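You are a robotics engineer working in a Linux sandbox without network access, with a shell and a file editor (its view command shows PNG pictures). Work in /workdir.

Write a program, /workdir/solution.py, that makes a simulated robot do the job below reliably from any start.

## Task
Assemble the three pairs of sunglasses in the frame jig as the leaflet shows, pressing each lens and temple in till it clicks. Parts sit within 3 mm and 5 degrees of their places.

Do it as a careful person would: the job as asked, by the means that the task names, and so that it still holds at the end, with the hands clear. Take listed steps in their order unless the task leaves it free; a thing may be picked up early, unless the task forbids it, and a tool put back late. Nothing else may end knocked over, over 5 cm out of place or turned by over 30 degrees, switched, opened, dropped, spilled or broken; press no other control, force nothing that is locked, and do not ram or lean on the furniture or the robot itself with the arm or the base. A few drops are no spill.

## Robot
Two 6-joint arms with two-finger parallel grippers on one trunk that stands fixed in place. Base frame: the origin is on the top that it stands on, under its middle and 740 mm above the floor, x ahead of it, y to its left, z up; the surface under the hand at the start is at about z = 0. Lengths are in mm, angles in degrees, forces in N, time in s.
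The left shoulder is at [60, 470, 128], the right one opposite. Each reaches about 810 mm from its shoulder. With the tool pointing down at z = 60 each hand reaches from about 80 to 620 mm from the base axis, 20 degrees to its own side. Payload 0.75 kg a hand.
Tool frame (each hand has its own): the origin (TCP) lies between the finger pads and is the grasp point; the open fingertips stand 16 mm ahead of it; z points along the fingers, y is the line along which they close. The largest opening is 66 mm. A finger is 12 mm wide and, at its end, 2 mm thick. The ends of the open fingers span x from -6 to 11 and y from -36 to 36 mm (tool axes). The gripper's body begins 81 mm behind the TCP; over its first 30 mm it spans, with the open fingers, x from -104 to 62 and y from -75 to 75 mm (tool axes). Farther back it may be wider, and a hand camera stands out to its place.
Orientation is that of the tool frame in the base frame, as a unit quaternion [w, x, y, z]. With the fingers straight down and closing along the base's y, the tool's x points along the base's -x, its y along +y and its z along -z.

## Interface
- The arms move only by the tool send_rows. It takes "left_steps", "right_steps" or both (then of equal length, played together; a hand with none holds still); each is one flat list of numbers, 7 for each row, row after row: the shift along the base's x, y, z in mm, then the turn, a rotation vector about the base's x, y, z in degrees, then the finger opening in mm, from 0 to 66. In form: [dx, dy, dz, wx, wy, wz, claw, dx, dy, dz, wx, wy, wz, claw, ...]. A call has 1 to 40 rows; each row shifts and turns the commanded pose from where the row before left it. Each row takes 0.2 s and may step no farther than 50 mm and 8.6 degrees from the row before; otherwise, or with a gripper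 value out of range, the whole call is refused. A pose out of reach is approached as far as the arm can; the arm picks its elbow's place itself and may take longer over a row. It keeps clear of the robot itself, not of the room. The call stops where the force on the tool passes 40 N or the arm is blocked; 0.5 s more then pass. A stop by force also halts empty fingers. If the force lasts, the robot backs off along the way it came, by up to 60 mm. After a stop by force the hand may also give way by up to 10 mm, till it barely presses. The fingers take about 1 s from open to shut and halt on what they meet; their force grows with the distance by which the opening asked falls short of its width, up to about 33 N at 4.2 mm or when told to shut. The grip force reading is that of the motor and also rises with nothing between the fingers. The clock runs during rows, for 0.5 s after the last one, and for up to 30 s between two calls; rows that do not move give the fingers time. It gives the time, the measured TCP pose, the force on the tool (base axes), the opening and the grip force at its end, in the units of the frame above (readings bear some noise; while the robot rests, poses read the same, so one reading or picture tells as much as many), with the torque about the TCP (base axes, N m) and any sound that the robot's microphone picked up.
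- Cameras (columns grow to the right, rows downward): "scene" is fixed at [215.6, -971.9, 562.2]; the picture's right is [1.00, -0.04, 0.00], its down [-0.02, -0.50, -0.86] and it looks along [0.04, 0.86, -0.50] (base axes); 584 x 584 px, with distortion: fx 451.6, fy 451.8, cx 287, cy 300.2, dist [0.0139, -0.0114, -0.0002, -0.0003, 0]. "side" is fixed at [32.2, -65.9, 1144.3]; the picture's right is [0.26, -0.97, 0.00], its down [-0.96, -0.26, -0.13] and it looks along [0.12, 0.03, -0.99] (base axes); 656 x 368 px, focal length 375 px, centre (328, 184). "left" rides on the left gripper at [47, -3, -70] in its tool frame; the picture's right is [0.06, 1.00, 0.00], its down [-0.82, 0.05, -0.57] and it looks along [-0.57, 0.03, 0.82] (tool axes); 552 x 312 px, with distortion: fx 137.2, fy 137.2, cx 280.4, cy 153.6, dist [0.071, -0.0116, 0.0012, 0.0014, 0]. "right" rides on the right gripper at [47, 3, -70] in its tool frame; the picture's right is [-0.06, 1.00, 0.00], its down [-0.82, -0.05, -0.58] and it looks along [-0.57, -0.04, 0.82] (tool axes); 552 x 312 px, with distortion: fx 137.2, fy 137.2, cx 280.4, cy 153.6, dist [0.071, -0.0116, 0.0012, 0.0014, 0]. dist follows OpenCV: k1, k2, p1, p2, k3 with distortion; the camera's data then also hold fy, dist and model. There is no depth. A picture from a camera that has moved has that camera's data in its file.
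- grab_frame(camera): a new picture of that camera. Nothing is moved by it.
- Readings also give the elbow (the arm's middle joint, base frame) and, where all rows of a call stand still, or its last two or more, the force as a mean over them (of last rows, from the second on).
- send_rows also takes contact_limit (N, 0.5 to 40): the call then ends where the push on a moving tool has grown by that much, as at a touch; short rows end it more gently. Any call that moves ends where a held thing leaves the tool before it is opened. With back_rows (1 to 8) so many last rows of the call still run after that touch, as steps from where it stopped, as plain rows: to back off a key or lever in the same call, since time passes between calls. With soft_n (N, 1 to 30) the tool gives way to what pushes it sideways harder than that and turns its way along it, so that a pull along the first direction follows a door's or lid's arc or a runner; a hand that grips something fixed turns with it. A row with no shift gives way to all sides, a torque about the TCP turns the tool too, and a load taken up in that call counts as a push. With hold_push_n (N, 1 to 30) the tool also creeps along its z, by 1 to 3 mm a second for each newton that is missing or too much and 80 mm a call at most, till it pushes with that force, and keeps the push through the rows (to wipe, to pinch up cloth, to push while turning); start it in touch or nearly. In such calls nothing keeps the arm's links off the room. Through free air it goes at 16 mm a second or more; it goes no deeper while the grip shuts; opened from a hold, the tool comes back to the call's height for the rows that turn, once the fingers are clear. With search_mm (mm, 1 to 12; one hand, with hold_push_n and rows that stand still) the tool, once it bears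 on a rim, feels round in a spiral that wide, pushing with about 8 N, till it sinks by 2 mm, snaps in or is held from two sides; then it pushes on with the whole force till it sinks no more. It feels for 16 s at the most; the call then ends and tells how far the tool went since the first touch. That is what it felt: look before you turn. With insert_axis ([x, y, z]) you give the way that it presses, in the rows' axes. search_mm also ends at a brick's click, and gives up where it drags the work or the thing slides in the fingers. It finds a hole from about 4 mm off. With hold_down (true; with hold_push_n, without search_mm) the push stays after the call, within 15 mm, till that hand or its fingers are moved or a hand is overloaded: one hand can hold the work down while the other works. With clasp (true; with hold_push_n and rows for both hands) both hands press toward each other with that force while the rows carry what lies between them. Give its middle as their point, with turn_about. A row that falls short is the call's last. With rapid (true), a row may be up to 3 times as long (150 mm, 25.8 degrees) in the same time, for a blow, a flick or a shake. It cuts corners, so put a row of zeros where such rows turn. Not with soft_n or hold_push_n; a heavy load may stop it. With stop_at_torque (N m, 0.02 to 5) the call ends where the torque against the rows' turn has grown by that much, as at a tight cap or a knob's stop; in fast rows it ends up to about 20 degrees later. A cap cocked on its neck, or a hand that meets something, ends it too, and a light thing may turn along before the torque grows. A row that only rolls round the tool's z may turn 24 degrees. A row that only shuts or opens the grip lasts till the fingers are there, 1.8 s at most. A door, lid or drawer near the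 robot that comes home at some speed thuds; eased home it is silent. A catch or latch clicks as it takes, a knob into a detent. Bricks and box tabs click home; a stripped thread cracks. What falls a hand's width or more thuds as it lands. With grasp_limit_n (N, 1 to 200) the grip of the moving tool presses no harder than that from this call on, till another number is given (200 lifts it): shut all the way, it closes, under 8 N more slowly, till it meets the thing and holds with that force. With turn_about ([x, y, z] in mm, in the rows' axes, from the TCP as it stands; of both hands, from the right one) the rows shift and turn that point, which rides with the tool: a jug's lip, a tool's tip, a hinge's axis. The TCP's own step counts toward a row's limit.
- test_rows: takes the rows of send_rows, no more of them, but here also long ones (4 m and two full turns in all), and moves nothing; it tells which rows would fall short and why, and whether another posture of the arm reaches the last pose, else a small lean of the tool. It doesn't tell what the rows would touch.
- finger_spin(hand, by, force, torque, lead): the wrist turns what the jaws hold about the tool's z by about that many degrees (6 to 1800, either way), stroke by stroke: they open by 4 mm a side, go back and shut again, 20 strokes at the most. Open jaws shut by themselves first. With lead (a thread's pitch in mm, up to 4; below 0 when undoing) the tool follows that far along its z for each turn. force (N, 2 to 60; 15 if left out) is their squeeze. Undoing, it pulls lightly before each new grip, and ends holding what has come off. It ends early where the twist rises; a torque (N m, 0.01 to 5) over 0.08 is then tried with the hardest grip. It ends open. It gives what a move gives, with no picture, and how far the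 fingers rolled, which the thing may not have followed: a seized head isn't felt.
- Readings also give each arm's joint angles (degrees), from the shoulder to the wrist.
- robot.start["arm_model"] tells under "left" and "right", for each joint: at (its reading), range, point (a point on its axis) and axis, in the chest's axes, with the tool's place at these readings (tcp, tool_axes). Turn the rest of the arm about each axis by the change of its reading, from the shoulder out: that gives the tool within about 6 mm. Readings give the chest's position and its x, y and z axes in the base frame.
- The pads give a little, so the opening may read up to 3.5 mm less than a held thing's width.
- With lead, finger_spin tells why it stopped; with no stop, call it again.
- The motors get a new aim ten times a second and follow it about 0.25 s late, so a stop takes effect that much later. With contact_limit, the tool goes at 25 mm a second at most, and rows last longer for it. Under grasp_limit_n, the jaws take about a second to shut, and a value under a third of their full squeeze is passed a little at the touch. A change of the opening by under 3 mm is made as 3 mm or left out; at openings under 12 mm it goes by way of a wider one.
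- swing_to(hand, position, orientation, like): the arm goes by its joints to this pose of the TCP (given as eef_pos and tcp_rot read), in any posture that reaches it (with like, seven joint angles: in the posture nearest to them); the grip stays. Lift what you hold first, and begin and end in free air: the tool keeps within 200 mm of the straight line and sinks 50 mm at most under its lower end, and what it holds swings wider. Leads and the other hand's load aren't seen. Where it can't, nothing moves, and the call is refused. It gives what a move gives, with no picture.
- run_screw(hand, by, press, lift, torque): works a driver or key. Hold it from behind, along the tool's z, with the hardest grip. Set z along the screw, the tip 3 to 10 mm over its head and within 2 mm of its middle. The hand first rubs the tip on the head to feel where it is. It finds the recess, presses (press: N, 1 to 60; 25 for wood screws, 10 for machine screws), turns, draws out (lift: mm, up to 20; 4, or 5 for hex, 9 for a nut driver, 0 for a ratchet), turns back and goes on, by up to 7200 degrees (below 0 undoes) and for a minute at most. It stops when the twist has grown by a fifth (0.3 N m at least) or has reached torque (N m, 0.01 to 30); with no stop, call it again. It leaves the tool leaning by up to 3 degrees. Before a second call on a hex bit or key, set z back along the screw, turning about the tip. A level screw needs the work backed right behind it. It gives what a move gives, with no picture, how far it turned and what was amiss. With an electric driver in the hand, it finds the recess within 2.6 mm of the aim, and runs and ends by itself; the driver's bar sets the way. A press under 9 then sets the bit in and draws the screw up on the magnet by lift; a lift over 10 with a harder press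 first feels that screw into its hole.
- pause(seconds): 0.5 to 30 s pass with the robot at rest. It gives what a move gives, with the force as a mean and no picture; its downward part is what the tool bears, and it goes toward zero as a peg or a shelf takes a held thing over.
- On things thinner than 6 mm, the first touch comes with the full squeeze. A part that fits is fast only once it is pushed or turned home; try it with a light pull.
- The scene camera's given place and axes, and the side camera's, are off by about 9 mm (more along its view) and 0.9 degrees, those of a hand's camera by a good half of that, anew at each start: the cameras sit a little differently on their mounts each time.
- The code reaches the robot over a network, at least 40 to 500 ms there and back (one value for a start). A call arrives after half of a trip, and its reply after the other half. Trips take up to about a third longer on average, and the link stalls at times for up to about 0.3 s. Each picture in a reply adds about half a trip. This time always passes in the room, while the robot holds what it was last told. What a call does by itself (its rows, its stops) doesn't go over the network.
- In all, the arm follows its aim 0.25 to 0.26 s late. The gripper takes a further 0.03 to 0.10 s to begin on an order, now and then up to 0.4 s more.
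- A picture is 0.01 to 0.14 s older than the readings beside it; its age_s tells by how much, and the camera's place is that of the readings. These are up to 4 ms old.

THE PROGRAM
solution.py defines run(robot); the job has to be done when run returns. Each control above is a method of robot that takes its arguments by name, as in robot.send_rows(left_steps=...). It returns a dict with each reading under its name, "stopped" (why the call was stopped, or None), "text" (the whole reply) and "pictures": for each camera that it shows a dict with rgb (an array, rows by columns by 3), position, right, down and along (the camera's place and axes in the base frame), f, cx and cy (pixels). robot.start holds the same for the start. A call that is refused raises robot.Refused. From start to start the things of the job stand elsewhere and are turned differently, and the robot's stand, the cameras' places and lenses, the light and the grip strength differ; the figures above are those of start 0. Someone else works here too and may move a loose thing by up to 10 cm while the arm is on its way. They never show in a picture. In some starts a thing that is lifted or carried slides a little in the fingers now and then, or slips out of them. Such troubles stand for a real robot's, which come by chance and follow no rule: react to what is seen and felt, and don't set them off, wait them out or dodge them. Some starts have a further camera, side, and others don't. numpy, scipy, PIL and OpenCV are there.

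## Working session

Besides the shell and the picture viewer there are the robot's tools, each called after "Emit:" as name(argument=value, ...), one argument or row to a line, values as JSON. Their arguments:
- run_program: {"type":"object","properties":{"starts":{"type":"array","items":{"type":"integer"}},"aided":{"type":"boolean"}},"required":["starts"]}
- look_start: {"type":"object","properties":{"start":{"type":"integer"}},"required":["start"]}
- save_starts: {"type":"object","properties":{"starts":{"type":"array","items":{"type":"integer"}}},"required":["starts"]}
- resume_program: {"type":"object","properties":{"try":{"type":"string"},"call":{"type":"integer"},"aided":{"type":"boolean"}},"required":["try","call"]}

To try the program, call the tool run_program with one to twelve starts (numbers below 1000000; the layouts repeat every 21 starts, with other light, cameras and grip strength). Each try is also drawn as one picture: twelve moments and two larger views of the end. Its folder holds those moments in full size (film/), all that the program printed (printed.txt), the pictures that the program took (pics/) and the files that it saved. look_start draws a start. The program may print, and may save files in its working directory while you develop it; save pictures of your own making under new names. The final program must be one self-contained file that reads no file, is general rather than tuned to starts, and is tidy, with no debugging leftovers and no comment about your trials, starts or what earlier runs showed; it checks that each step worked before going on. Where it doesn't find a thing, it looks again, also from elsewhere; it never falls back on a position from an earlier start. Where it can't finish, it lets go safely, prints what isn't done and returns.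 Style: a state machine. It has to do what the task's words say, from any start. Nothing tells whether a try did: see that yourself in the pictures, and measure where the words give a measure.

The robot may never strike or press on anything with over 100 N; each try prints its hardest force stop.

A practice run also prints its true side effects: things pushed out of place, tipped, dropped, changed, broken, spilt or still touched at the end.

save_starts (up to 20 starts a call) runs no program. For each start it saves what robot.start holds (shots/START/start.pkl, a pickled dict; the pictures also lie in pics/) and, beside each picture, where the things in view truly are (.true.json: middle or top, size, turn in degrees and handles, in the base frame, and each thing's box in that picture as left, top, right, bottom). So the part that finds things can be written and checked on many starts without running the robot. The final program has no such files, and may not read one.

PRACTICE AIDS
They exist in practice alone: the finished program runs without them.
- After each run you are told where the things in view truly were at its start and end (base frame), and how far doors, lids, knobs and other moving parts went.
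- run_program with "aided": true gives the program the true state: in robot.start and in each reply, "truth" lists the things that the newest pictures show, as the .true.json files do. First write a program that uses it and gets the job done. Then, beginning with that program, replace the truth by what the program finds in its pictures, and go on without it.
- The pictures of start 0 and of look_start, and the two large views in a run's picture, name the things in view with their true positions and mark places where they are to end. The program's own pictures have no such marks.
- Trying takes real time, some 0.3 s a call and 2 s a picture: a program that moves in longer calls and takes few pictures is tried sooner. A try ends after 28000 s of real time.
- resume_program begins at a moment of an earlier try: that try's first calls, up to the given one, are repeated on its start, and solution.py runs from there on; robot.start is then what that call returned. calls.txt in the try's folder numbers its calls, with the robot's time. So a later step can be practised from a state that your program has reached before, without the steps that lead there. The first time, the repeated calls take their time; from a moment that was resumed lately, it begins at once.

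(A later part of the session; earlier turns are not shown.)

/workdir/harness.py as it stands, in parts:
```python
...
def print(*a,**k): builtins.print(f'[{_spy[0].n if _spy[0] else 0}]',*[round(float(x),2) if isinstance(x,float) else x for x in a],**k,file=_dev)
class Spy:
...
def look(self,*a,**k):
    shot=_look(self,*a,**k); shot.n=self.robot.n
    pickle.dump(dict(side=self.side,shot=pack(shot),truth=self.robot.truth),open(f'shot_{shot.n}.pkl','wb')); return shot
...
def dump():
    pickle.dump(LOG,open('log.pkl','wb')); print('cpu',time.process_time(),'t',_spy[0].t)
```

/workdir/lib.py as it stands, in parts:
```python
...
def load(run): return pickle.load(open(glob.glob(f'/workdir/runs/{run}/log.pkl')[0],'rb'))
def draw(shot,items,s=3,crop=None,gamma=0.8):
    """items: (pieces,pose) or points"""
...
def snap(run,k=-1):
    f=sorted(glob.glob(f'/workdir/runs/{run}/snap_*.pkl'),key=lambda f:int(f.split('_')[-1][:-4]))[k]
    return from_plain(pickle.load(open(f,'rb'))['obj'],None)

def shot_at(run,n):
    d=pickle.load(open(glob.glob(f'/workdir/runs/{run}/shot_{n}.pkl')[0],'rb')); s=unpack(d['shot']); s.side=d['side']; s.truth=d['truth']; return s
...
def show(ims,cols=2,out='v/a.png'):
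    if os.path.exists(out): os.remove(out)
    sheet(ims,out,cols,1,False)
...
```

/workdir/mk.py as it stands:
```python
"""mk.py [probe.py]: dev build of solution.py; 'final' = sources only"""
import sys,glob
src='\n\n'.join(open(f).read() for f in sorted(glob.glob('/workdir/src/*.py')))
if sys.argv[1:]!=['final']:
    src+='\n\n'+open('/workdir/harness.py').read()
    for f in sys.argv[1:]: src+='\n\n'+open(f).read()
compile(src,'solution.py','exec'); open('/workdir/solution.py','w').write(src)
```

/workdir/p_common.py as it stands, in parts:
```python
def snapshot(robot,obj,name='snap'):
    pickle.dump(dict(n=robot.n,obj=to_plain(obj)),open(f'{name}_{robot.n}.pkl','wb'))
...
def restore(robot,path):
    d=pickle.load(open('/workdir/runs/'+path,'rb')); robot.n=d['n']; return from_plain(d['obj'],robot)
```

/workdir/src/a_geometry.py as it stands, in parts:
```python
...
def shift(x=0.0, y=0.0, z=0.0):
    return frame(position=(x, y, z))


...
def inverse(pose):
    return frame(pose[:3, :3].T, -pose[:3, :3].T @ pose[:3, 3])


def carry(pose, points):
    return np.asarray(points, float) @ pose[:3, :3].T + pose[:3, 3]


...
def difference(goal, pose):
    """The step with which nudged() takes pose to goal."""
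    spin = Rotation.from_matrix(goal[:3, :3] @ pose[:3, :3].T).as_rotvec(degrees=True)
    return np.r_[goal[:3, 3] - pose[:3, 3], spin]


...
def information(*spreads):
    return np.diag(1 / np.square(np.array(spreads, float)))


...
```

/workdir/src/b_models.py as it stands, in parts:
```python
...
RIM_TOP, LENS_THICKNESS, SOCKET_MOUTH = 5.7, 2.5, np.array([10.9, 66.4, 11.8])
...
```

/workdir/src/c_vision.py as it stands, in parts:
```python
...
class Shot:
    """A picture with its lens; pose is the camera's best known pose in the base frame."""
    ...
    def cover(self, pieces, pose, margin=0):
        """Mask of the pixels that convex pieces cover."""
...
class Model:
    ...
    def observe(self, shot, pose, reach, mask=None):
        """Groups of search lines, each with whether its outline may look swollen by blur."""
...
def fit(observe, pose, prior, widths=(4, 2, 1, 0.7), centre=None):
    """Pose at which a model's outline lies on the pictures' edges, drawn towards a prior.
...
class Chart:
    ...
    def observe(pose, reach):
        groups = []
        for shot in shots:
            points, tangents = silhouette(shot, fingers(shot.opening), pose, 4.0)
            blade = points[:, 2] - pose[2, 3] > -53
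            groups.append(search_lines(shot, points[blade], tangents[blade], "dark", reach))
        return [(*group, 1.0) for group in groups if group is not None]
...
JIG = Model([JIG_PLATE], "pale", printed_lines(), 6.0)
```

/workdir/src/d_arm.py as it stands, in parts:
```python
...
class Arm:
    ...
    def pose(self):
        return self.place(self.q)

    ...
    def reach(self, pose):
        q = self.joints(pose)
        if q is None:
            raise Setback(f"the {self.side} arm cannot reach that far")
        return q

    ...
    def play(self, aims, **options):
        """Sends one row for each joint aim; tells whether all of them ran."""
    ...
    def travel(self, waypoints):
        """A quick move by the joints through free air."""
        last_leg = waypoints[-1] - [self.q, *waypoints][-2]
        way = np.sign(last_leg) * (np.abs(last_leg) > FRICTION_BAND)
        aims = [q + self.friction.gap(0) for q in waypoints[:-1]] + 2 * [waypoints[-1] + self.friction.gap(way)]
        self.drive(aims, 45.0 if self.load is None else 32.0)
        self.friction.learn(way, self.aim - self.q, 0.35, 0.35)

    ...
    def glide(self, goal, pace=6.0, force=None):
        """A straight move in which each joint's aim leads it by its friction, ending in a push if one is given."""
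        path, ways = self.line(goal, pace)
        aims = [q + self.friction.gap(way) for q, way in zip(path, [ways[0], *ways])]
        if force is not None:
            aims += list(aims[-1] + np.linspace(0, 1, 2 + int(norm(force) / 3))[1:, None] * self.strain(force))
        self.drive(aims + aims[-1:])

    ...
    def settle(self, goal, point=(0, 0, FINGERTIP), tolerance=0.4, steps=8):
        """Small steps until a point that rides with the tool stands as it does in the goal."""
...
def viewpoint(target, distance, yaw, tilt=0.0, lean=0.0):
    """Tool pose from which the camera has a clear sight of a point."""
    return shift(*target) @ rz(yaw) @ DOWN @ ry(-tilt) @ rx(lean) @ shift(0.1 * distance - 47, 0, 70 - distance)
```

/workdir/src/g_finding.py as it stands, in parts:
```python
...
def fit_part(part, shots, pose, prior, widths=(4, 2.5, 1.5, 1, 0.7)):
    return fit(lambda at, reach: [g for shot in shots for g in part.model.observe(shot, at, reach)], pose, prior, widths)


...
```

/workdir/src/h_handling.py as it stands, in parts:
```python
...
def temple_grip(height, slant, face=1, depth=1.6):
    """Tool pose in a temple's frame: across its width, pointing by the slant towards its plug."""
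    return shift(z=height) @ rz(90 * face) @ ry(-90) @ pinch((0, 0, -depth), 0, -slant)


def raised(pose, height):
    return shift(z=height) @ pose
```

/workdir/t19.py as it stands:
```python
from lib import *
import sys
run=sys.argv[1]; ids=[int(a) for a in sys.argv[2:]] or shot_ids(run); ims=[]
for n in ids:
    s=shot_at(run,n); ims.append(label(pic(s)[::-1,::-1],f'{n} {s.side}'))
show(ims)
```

View /workdir/v/a.png

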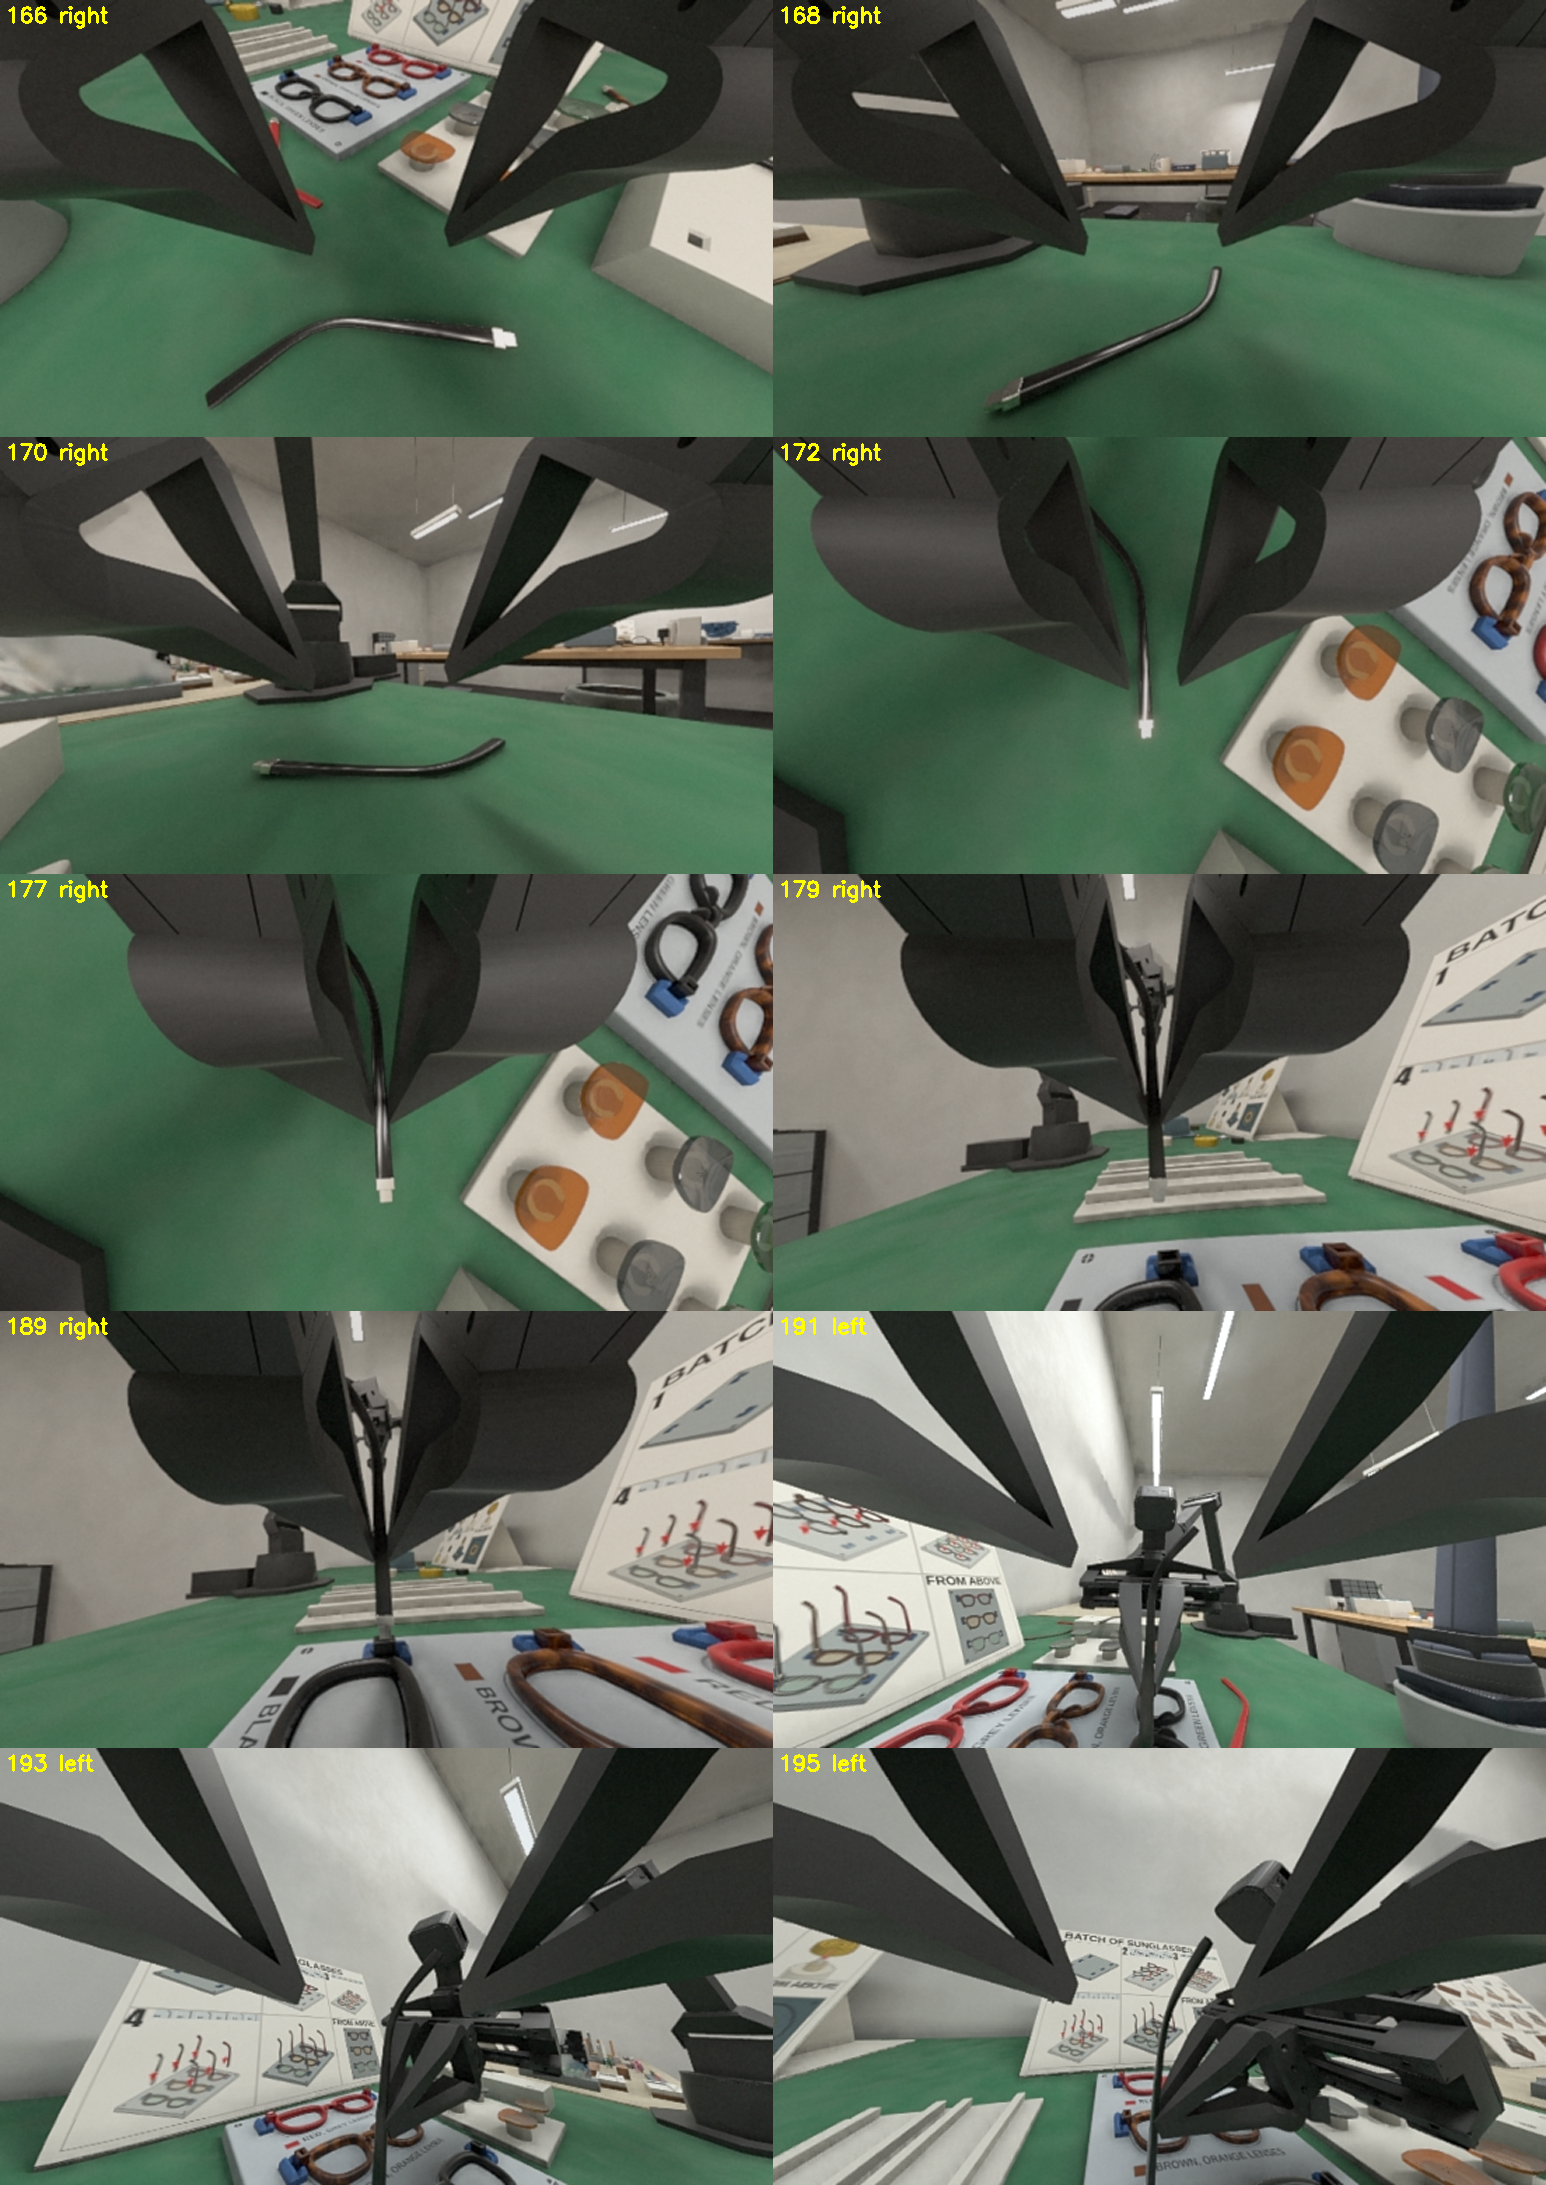

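```bash
cd /workdir; cat m_temple.py | head -60; cat ba.py; cat > t20.py <<'E'
from lib import *
run='016_start15'; room=snap(run); L,R=room.arms; part=R.load
S=[shot_at(run,n) for n in (189,191,193,195)]
T0=S[0].tool@inverse(R.grip); print(difference(T0,shift(-80+10.9,66.4,23.8)))
f=fit_part(part,S[1:]+S[:1],T0,information(3,3,3,8,8,8),(8,6,4,2,1,.7)); print(f.score,difference(f.pose,shift(-80+10.9,66.4,23.8)))
ims=[draw(s,[(part.model.pieces,T0),(part.model.pieces,f.pose)],4,(160,260))[::-1,::-1] for s in S]
show(ims,4)
E
python t20.py
```

```text
from ba import *
K0=np.array([(0,0,12,4.1,2),(0,0,35,3.8,2),(0,0,60,3.2,2),(0,0.5,82,2.6,2),(-.6,1.3,94,2.5,2),(-3.5,2.3,105,2.5,2),(-9,3.4,113.5,2.7,2),(-15,4.6,120,3,2),(-25,7,132.5,3.4,2),(-34.4,9.5,144,3.3,2)])
def build(x,hand=1):
    k=x[:50].reshape(10,5); c=k[:,:3]; t=unit(np.gradient(c*[1,0,1],axis=0)); w=t[:,::-1]*[1,0,-1]
    ca,cb=x[50:52]
    sec=[(1,cb),(ca,1),(-ca,1),(-1,cb),(-1,-cb),(-ca,-1),(ca,-1),(1,-cb)]
    loops=np.stack([c+w*(u*k[:,3:4])+np.array([0,1,0])*(v*k[:,4:5]) for u,v in sec],1)
    pa,pb,pl,ka,kb,kl=x[52:58]
    pcs=[box((-pa,pa),(-pb,pb),(0,pl)),box((-ka,ka),(-kb,kb),(pl,kl))]+[np.r_[a,b] for a,b in zip(loops,loops[1:])]
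    return [p*[1,hand,1] for p in pcs]
x0=np.r_[K0.ravel(),.7,.45,3,1.5,6,4.4,2.4,12]
sx=np.r_[np.array([(.05,.05,.3,.6,.6)]+[(.05,1,.01,.6,.6)]*2+[(1.5,2,.01,.6,.6)]*6+[(1.5,3,1.5,.6,.6)]).ravel(),.15,.15,np.full(6,.7)]
def lie(p,head,left=1): return shift(*p)@rz(head)@frame(np.array([(0,-left,0),(0,0,-left),(1,0,0)]).T)
if __name__=='__main__':
    obs=[];poses=[]
    S=shots('010_start6'); M,T=mounts('010_start6')
    for k,(name,ids,p,head) in enumerate((('black right-hand plug-in temple',range(38,49),(62,28,2.5),186.3),('brown left-hand plug-in temple',range(49,56),(-66,-23,2.5),7))):
        t=T[name]; F=M['right']@shift(*t['centre'][:2],0)@rz(t['yaw']-90)@lie(p,head); sh=[S[i] for i in ids]
        res=[]
        for hand in (1,-1):
            m=Model(build(x0,hand))
            f=max((fit(lambda P,r:[g for s in sh for g in m.observe(s,P,r)],F@shift(0,-dz,0)@rz(a)@rx(b),information(4,4,4,10,10,10),(5,3,2,1,.7)) for dz,a,b in ((0,0,0),(3,15,0),(3,-15,0),(3,0,3))),key=lambda f:f.score)
            print(name,hand,f.score,difference(f.pose,F)); res.append((f.score,hand,f.pose))
        _,hand,P=max(res,key=lambda r:r[0])
        for s in sh: obs.append((s,len(poses),hand,k)); poses.append(P)
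    x,P,sd=adjust(build,x0,sx,obs,poses,[information(.6,.6,.6,.25,.25,.25)]*len(poses),widths=(2,1.5,1,1),swell=.1)
    for it in range(3):
        for k in (0,1):
            ii=[i for i,o in enumerate(obs) if o[3]==k]; m=Model(build(x,obs[ii[0]][2]))
            f=fit(lambda Q,r:[g for i in ii for g in m.observe(obs[i][0],Q,r)],poses[ii[0]],information(4,4,4,10,10,10),(2,1,.7)); print(f.score,f.pose[:3,:3].T.round(3).tolist(),f.pose[:3,3])
            for i in ii: poses[i]=f.pose
        x,P,sd=adjust(build,x,sx,obs,poses,[information(.6,.6,.6,.25,.25,.25)]*len(poses),widths=(1,.7,.5),swell=.1,verbose=it==2)
    print(x[:50].reshape(10,5),x[50:],'\n',sd[50:]); print(np.array([difference(a,b) for a,b in zip(P,poses)]))
    pickle.dump((x,P),open('temple.pkl','wb'))
    c=np.concatenate(build(x)); print(c.min(0),c.max(0))
    sheet([draw(obs[i][0],[(build(x,obs[i][2]),P[i])],s=3)[0:390,440:1240] for i in (3,5,8,9,12,16)],'v/a.png',cols=2,s=1,flip=False)
from lib import *
def adjust(build,x,sx,obs,poses,priors,widths=(3,2,1.5,1,1,.7,.7),kind='dark',spacing=2.0,swell=None,verbose=True,reg=None):
    """obs: (shot,pose index,extra,swell index); build(x,extra)->pieces"""
    x=np.array(x,float); x0=x.copy(); n=len(x); P0=[p.copy() for p in poses]; poses=[p.copy() for p in poses]
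    ns=max(o[3] for o in obs)+1; N=n+6*len(poses)+ns; sw=np.zeros(ns)
    for width in widths:
        cache={}; rows=[]
        for shot,k,extra,si in obs:
            if extra not in cache:
                pcs=build(x,extra); c=np.concatenate(pcs)
                dc=np.stack([(np.concatenate(build(x+1e-3*e,extra))-c)/1e-3 for e in np.eye(n)],-1) if n else np.zeros((len(c),3,0))
                cache[extra]=pcs,c,dc
            pcs,c,dc=cache[extra]; T=poses[k]; cw=carry(T,c)
            a,b,sh=outline_edges(shot,pcs,cw,spacing); pts=sh*cw[a]+(1-sh)*cw[b]
            g=search_lines(shot,pts,unit(cw[b]-cw[a]),kind,np.ceil(2.2*width+.4)) if len(pts) else None
            if g is None: continue
            idx=cKDTree(pts).query(g[0])[1]
            dp=sh[idx,:,None]*dc[a[idx]]+(1-sh[idx,:,None])*dc[b[idx]]
            J=np.c_[np.einsum('ni,nij->nj',g[1]@T[:3,:3],dp),g[1],np.radians(np.cross(g[0]-T[:3,3],g[1])),np.ones(len(idx))]
            rows.append((np.r_[np.arange(n),n+6*k+np.arange(6),N-ns+si],J,g[2],g[3]))
        pull=np.zeros((N,N)); goal=np.zeros(N)
        pull[:n,:n]=np.diag(1/np.square(sx*np.ones(n))); goal[:n]=x0-x
        for k in range(len(poses)):
            s=slice(n+6*k,n+6*k+6); pull[s,s]=priors[k]; goal[s]=difference(P0[k],poses[k])
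        pull[N-ns:,N-ns:]=np.eye(ns)/(swell or .3)**2
        step=np.zeros(N); step[N-ns:]=sw
        for it in range(4):
            H=pull.copy(); r=pull@goal; sc=[]; er=[]
            if reg is not None: H[:n,:n]+=reg.T@reg; r[:n]-=reg.T@reg@x
            for cols,J,off,st in rows:
                near=st*np.exp(-.5*((off-(J@step[cols])[:,None])/width)**2); tot=near.sum(1); tg=(near*off).sum(1)/(tot+1e-9); f=tot/(tot+.15)
                W=J.T*(f/width**2); H[np.ix_(cols,cols)]+=W@J; r[cols]+=W@tg; sc.append(np.minimum(f/.8,1).mean()); er.append((tg-J@step[cols])[f>.5])
            step=np.linalg.solve(H,r)
        x+=step[:n]; sw=step[N-ns:]
        poses=[nudged(p,step[n+6*k:]) for k,p in enumerate(poses)]
        if verbose: print(width,'score',np.mean(sc).round(3),'mad',np.median(abs(np.concatenate(er))).round(3),'swell',sw)
    return x,poses,np.sqrt(np.diag(np.linalg.inv(H)))[:n]
[-0.18  2.15 10.64  0.08  0.4   0.25]
0.761049997667325 [-0.68 -5.01  4.4   1.03 -0.22  3.02]
```

View /workdir/v/a.png

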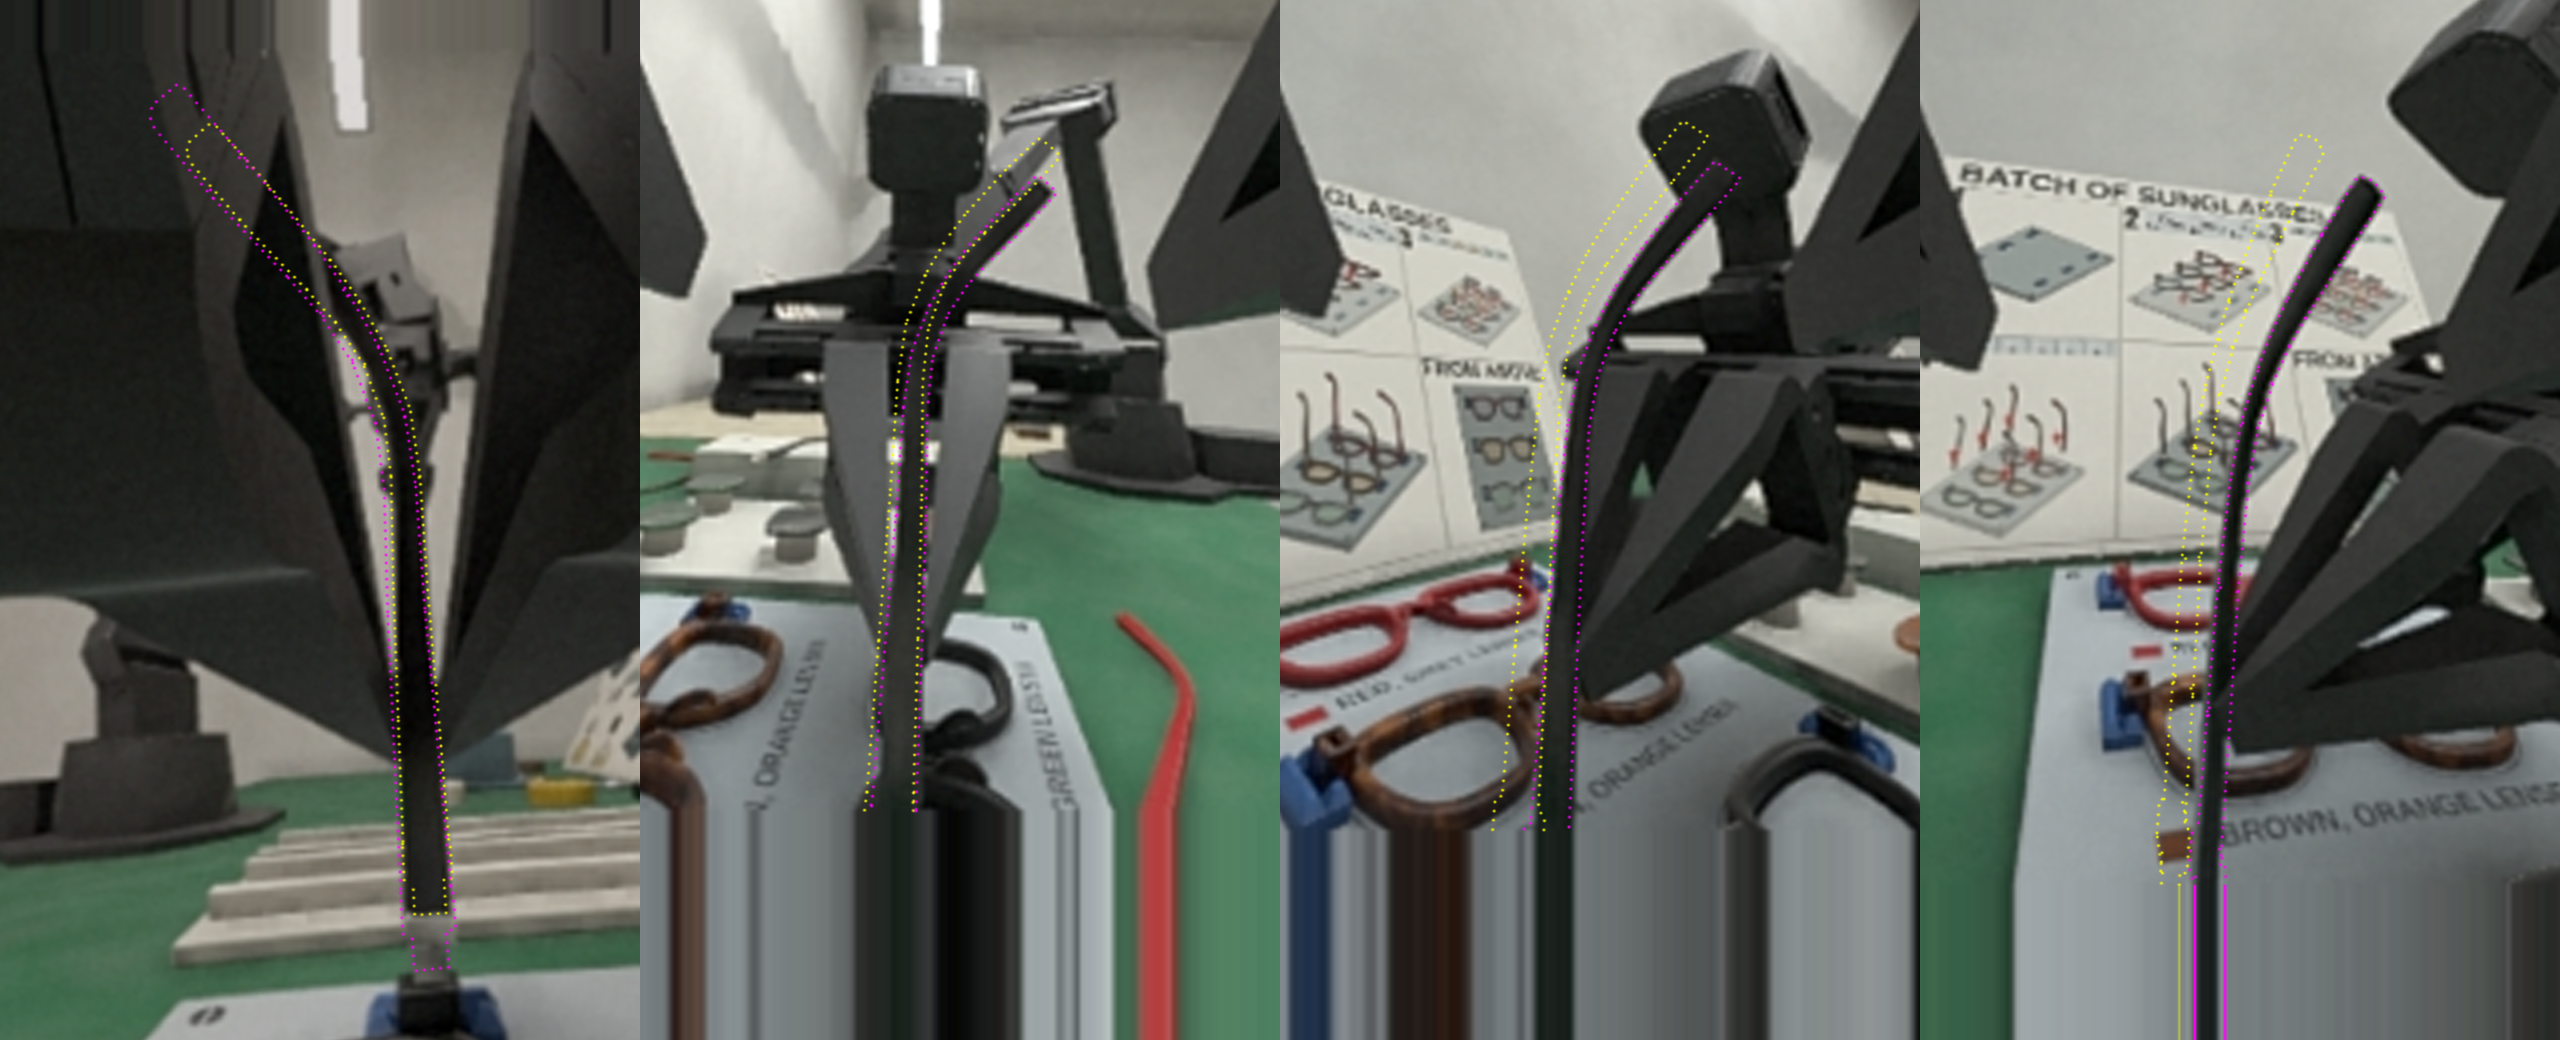

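```bash
cd /workdir; cat > p9.py <<'E'
def unpack(d):
    s=Shot.__new__(Shot); s.__dict__.update(d); s.rgb=s.rgb.astype(np.float32); return s
def shot_at(run,n): return unpack(pickle.load(open(f'/workdir/runs/{run}/shot_{n}.pkl','rb'))['shot'])
def socket_pose(front,side): return front.pose@shift(SOCKET_MOUTH[0],side*SOCKET_MOUTH[1],SOCKET_MOUTH[2])
def run(robot):
  robot=Spy(robot)
  try:
    room=restore(robot,'016_start15/snap_195.pkl'); F={p.colour:p for p in room.parts[:3]}; L,R=room.arms; part=R.load
    Sh=[shot_at('016_start15',n) for n in (189,191,193,195)]
    f=fit_part(part,Sh,Sh[0].tool@inverse(R.grip),information(3,3,3,8,8,8),(8,6,4,2,1,.7)); R.grip=inverse(f.pose)@Sh[0].tool; print('grip',difference(R.grip,temple_grip(35,30,1,2.2)))
    S=socket_pose(F[part.colour],1); tip=inverse(R.grip)[:3,3]
    L.travel([L.reach(viewpoint(S[:3,3]+[0,0,5],120,-15,55))])
    R.glide(raised(S@R.grip,4)); print(R.settle(raised(S@R.grip,2.5),tip)); R.look(); L.look(); snapshot(robot,room)
    where=lambda:difference(R.pose@inverse(R.grip),S)
    R.play([R.aim]*3,hold_push_n=25,search_mm=3,insert_axis=[0,0,-1]); print(where(),R.reply['right_force'],R.opening); R.look(); L.look()
    snapshot(robot,room)
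  except Exception: print(traceback.format_exc())
  finally: dump()
E
python mk.py p_common.py p_exp.py p9.py
```

```text
(no output)
```

Emit:
resume_program(
  try="016_start15",
  call=195,
  aided=true,
)

```text
start 15: the program ran to its end; ended at 364 s after 15 calls; force stops 0; side effects: sun black left temple is still touched; picture: runs/017_start15/film.png
truly, at the start (base frame, mm): black sunglass front middle [334.0, -17.0, 18.0], turned -97.0 degrees; brown sunglass front middle [332.0, 335.0, 19.0], turned 139.0 degrees; red sunglass front middle [157.0, 144.0, 10.0], turned -150.0 degrees; green left-hand lens middle [430.0, -143.0, 25.0], turned -90.0 degrees; green right-hand lens middle [430.0, -217.0, 25.0], turned -90.0 degrees; orange left-hand lens middle [278.0, -143.0, 25.0], turned -90.0 degrees; orange right-hand lens middle [278.0, -217.0, 25.0], turned -90.0 degrees; grey left-hand lens middle [354.0, -143.0, 25.0], turned -90.0 degrees; grey right-hand lens middle [354.0, -217.0, 25.0], turned -90.0 degrees; black left-hand plug-in temple middle [140.0, -217.0, 4.0], turned -158.0 degrees; black right-hand plug-in temple middle [383.0, -302.0, 38.0], turned 9.0 degrees; brown left-hand plug-in temple middle [531.0, -286.0, 4.0], turned -61.0 degrees; brown right-hand plug-in temple middle [462.0, -460.0, 3.0], turned 100.0 degrees; red left-hand plug-in temple middle [203.0, -41.0, 4.0], turned -48.0 degrees; red right-hand plug-in temple middle [507.0, -415.0, 3.0], turned 66.0 degrees; lens rest middle [355.0, -180.0, 12.0], turned -90.0 degrees
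truly, at the end (base frame, mm): black sunglass front middle [291.0, 15.0, 22.0], turned -77.0 degrees; brown sunglass front middle [355.0, 19.0, 18.0], turned -90.0 degrees; red sunglass front middle [436.0, 19.0, 18.0], turned -90.0 degrees; green left-hand lens middle [430.0, -143.0, 25.0], turned -90.0 degrees; green right-hand lens middle [430.0, -217.0, 25.0], turned -90.0 degrees; orange left-hand lens middle [278.0, -143.0, 25.0], turned -90.0 degrees; orange right-hand lens middle [278.0, -217.0, 25.0], turned -90.0 degrees; grey left-hand lens middle [354.0, -143.0, 25.0], turned -90.0 degrees; grey right-hand lens middle [354.0, -217.0, 25.0], turned -90.0 degrees; black left-hand plug-in temple middle [269.0, 92.0, 86.0], turned -89.0 degrees; black right-hand plug-in temple middle [383.0, -302.0, 38.0], turned 9.0 degrees; brown left-hand plug-in temple middle [531.0, -286.0, 4.0], turned -61.0 degrees; brown right-hand plug-in temple middle [462.0, -460.0, 3.0], turned 100.0 degrees; red left-hand plug-in temple middle [203.0, -41.0, 4.0], turned -48.0 degrees; red right-hand plug-in temple middle [507.0, -415.0, 3.0], turned 66.0 degrees; front rest middle [319.0, 251.0, 9.0], turned -88.0 degrees
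```

```bash
cd /workdir; r=$(ls runs | tail -1); cut -c1-440 runs/$r/dev.txt; python t19.py $r
```

```text
[195] grip [ 0.5   0.36  2.56  0.49  1.   -1.38]
[205] [-0.76 -0.41 -1.64 -0.08  0.25 -0.13]
[208]    >> t=363.3 stopped in row 3 (right hand): it sank and bears again, or is held from two sides; the commanded pose is now the measured one the right tool went since the first touch: [-4.2, 4.4, -14.7]|stopped in row 3 (right hand): it sank and bears again, or is held from two sides; the commanded pose is now the measured one
[208] [ -4.02   7.52 -10.08   3.02  -0.24   3.46] [0.5, 1.1, 0.4] 6.3
[210] cpu 0.63 t 363.3
```

View /workdir/v/a.png

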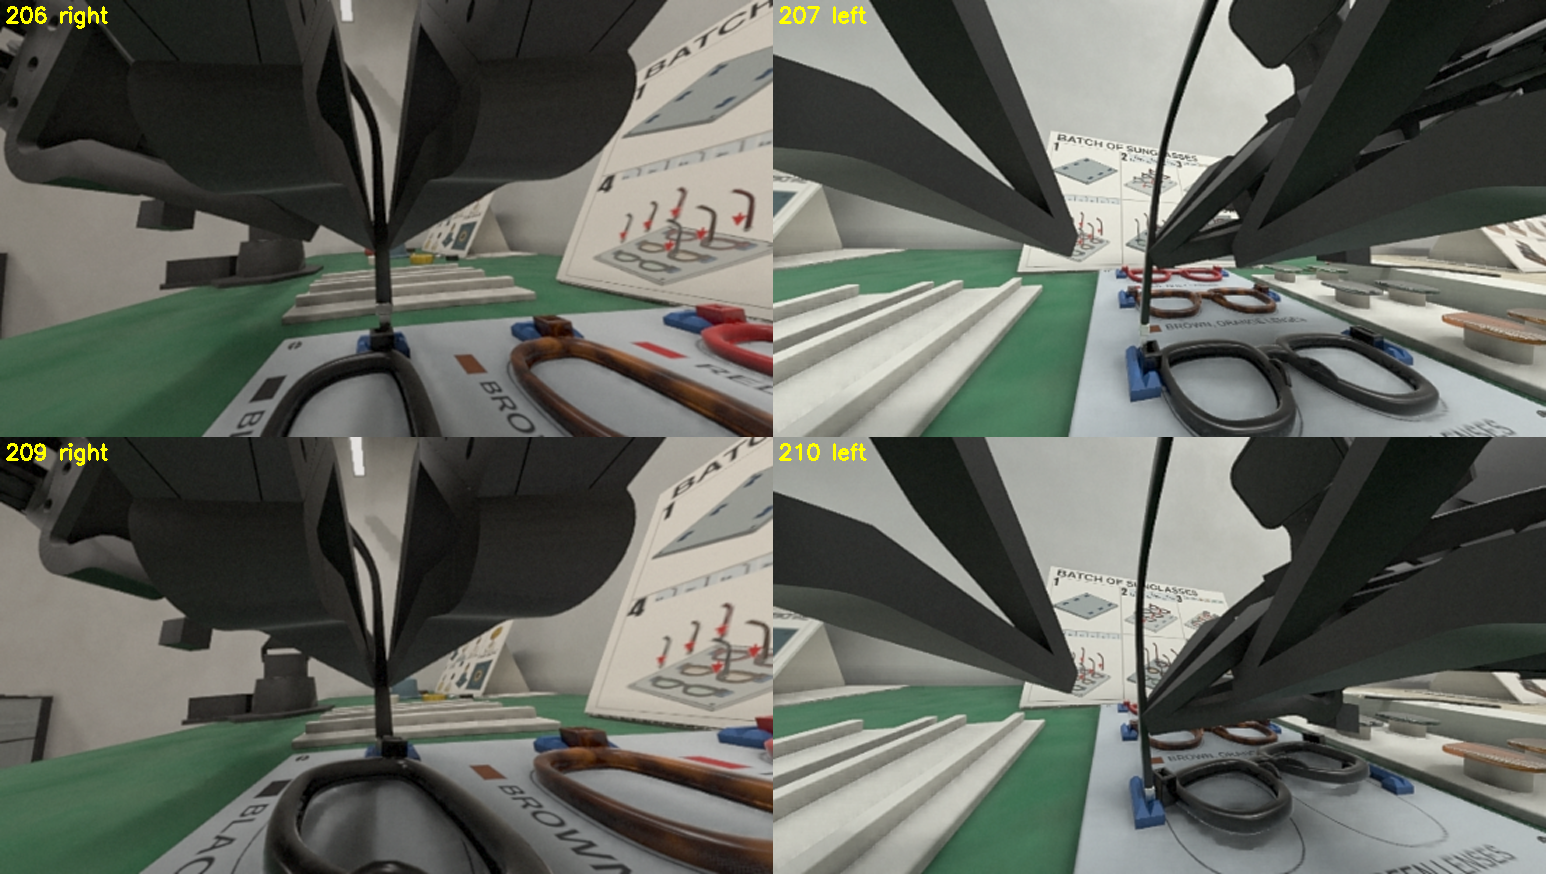

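```bash
cd /workdir; cat > t21.py <<'E'
from lib import *
run='017_start15'; room=snap(run,0); L,R=room.arms; part=R.load; front=[p for p in room.parts[:3] if p.colour=='black'][0]
S=[shot_at(run,n) for n in (206,207)]
T0=S[0].tool@inverse(R.grip); print('temple',difference(T0,shift(-80+10.9,66.4,23.8)),'front',difference(front.pose,shift(-80,0,12)))
ims=[]
for s in S:
    bare=copy.copy(s); bare.free=s.free.copy()
    for p in room.parts[:3]: bare.free&=1-s.cover(p.model.pieces,p.pose,2)
    f=fit(lambda T,r:JIG.observe(bare,T,r),np.eye(4),information(2,2,2,.5,.5,.5),(3,2,1,.7)); print('jig',f.score,f.count,difference(f.pose,np.eye(4)))
    g=fit_part(front,[s],front.pose,information(2,2,2,.5,.5,.5),(3,2,1,.7)); print('front',g.score,g.count,difference(g.pose,front.pose))
    ims.append(draw(s,[carry(T0,[0,0,8]),(part.model.pieces,T0),(front.model.pieces,front.pose)],10,(90,90))[::-1,::-1])
show(ims,2)
print(L.offsets,R.offsets,difference(L.mount,R.mount))
E
python t21.py
```

```text
temple [ 1.06  2.06  2.85  0.16 -0.04  0.01] front [-1.47  1.63 -0.47 -0.09  0.19 -0.05]
jig 0.8918598062614868 37 [-0.   -0.03 -0.06 -0.01  0.13 -0.05]
front 0.9561001909643732 146 [ 0.67 -0.25  0.18 -0.1   0.19  0.31]
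jig 0.6422998591199731 76 [-1.3   1.24  0.53  0.28  0.24 -0.08]
front 0.929914493531861 359 [ 0.02 -0.49  0.23  0.05  0.49  0.19]
[ 0.    0.31 -0.51  0.    1.87  0.09] [ 0.    0.02 -0.19  2.53 -0.68 -1.76] [ 1.21  6.26 -0.46  0.    0.    0.5 ]
```

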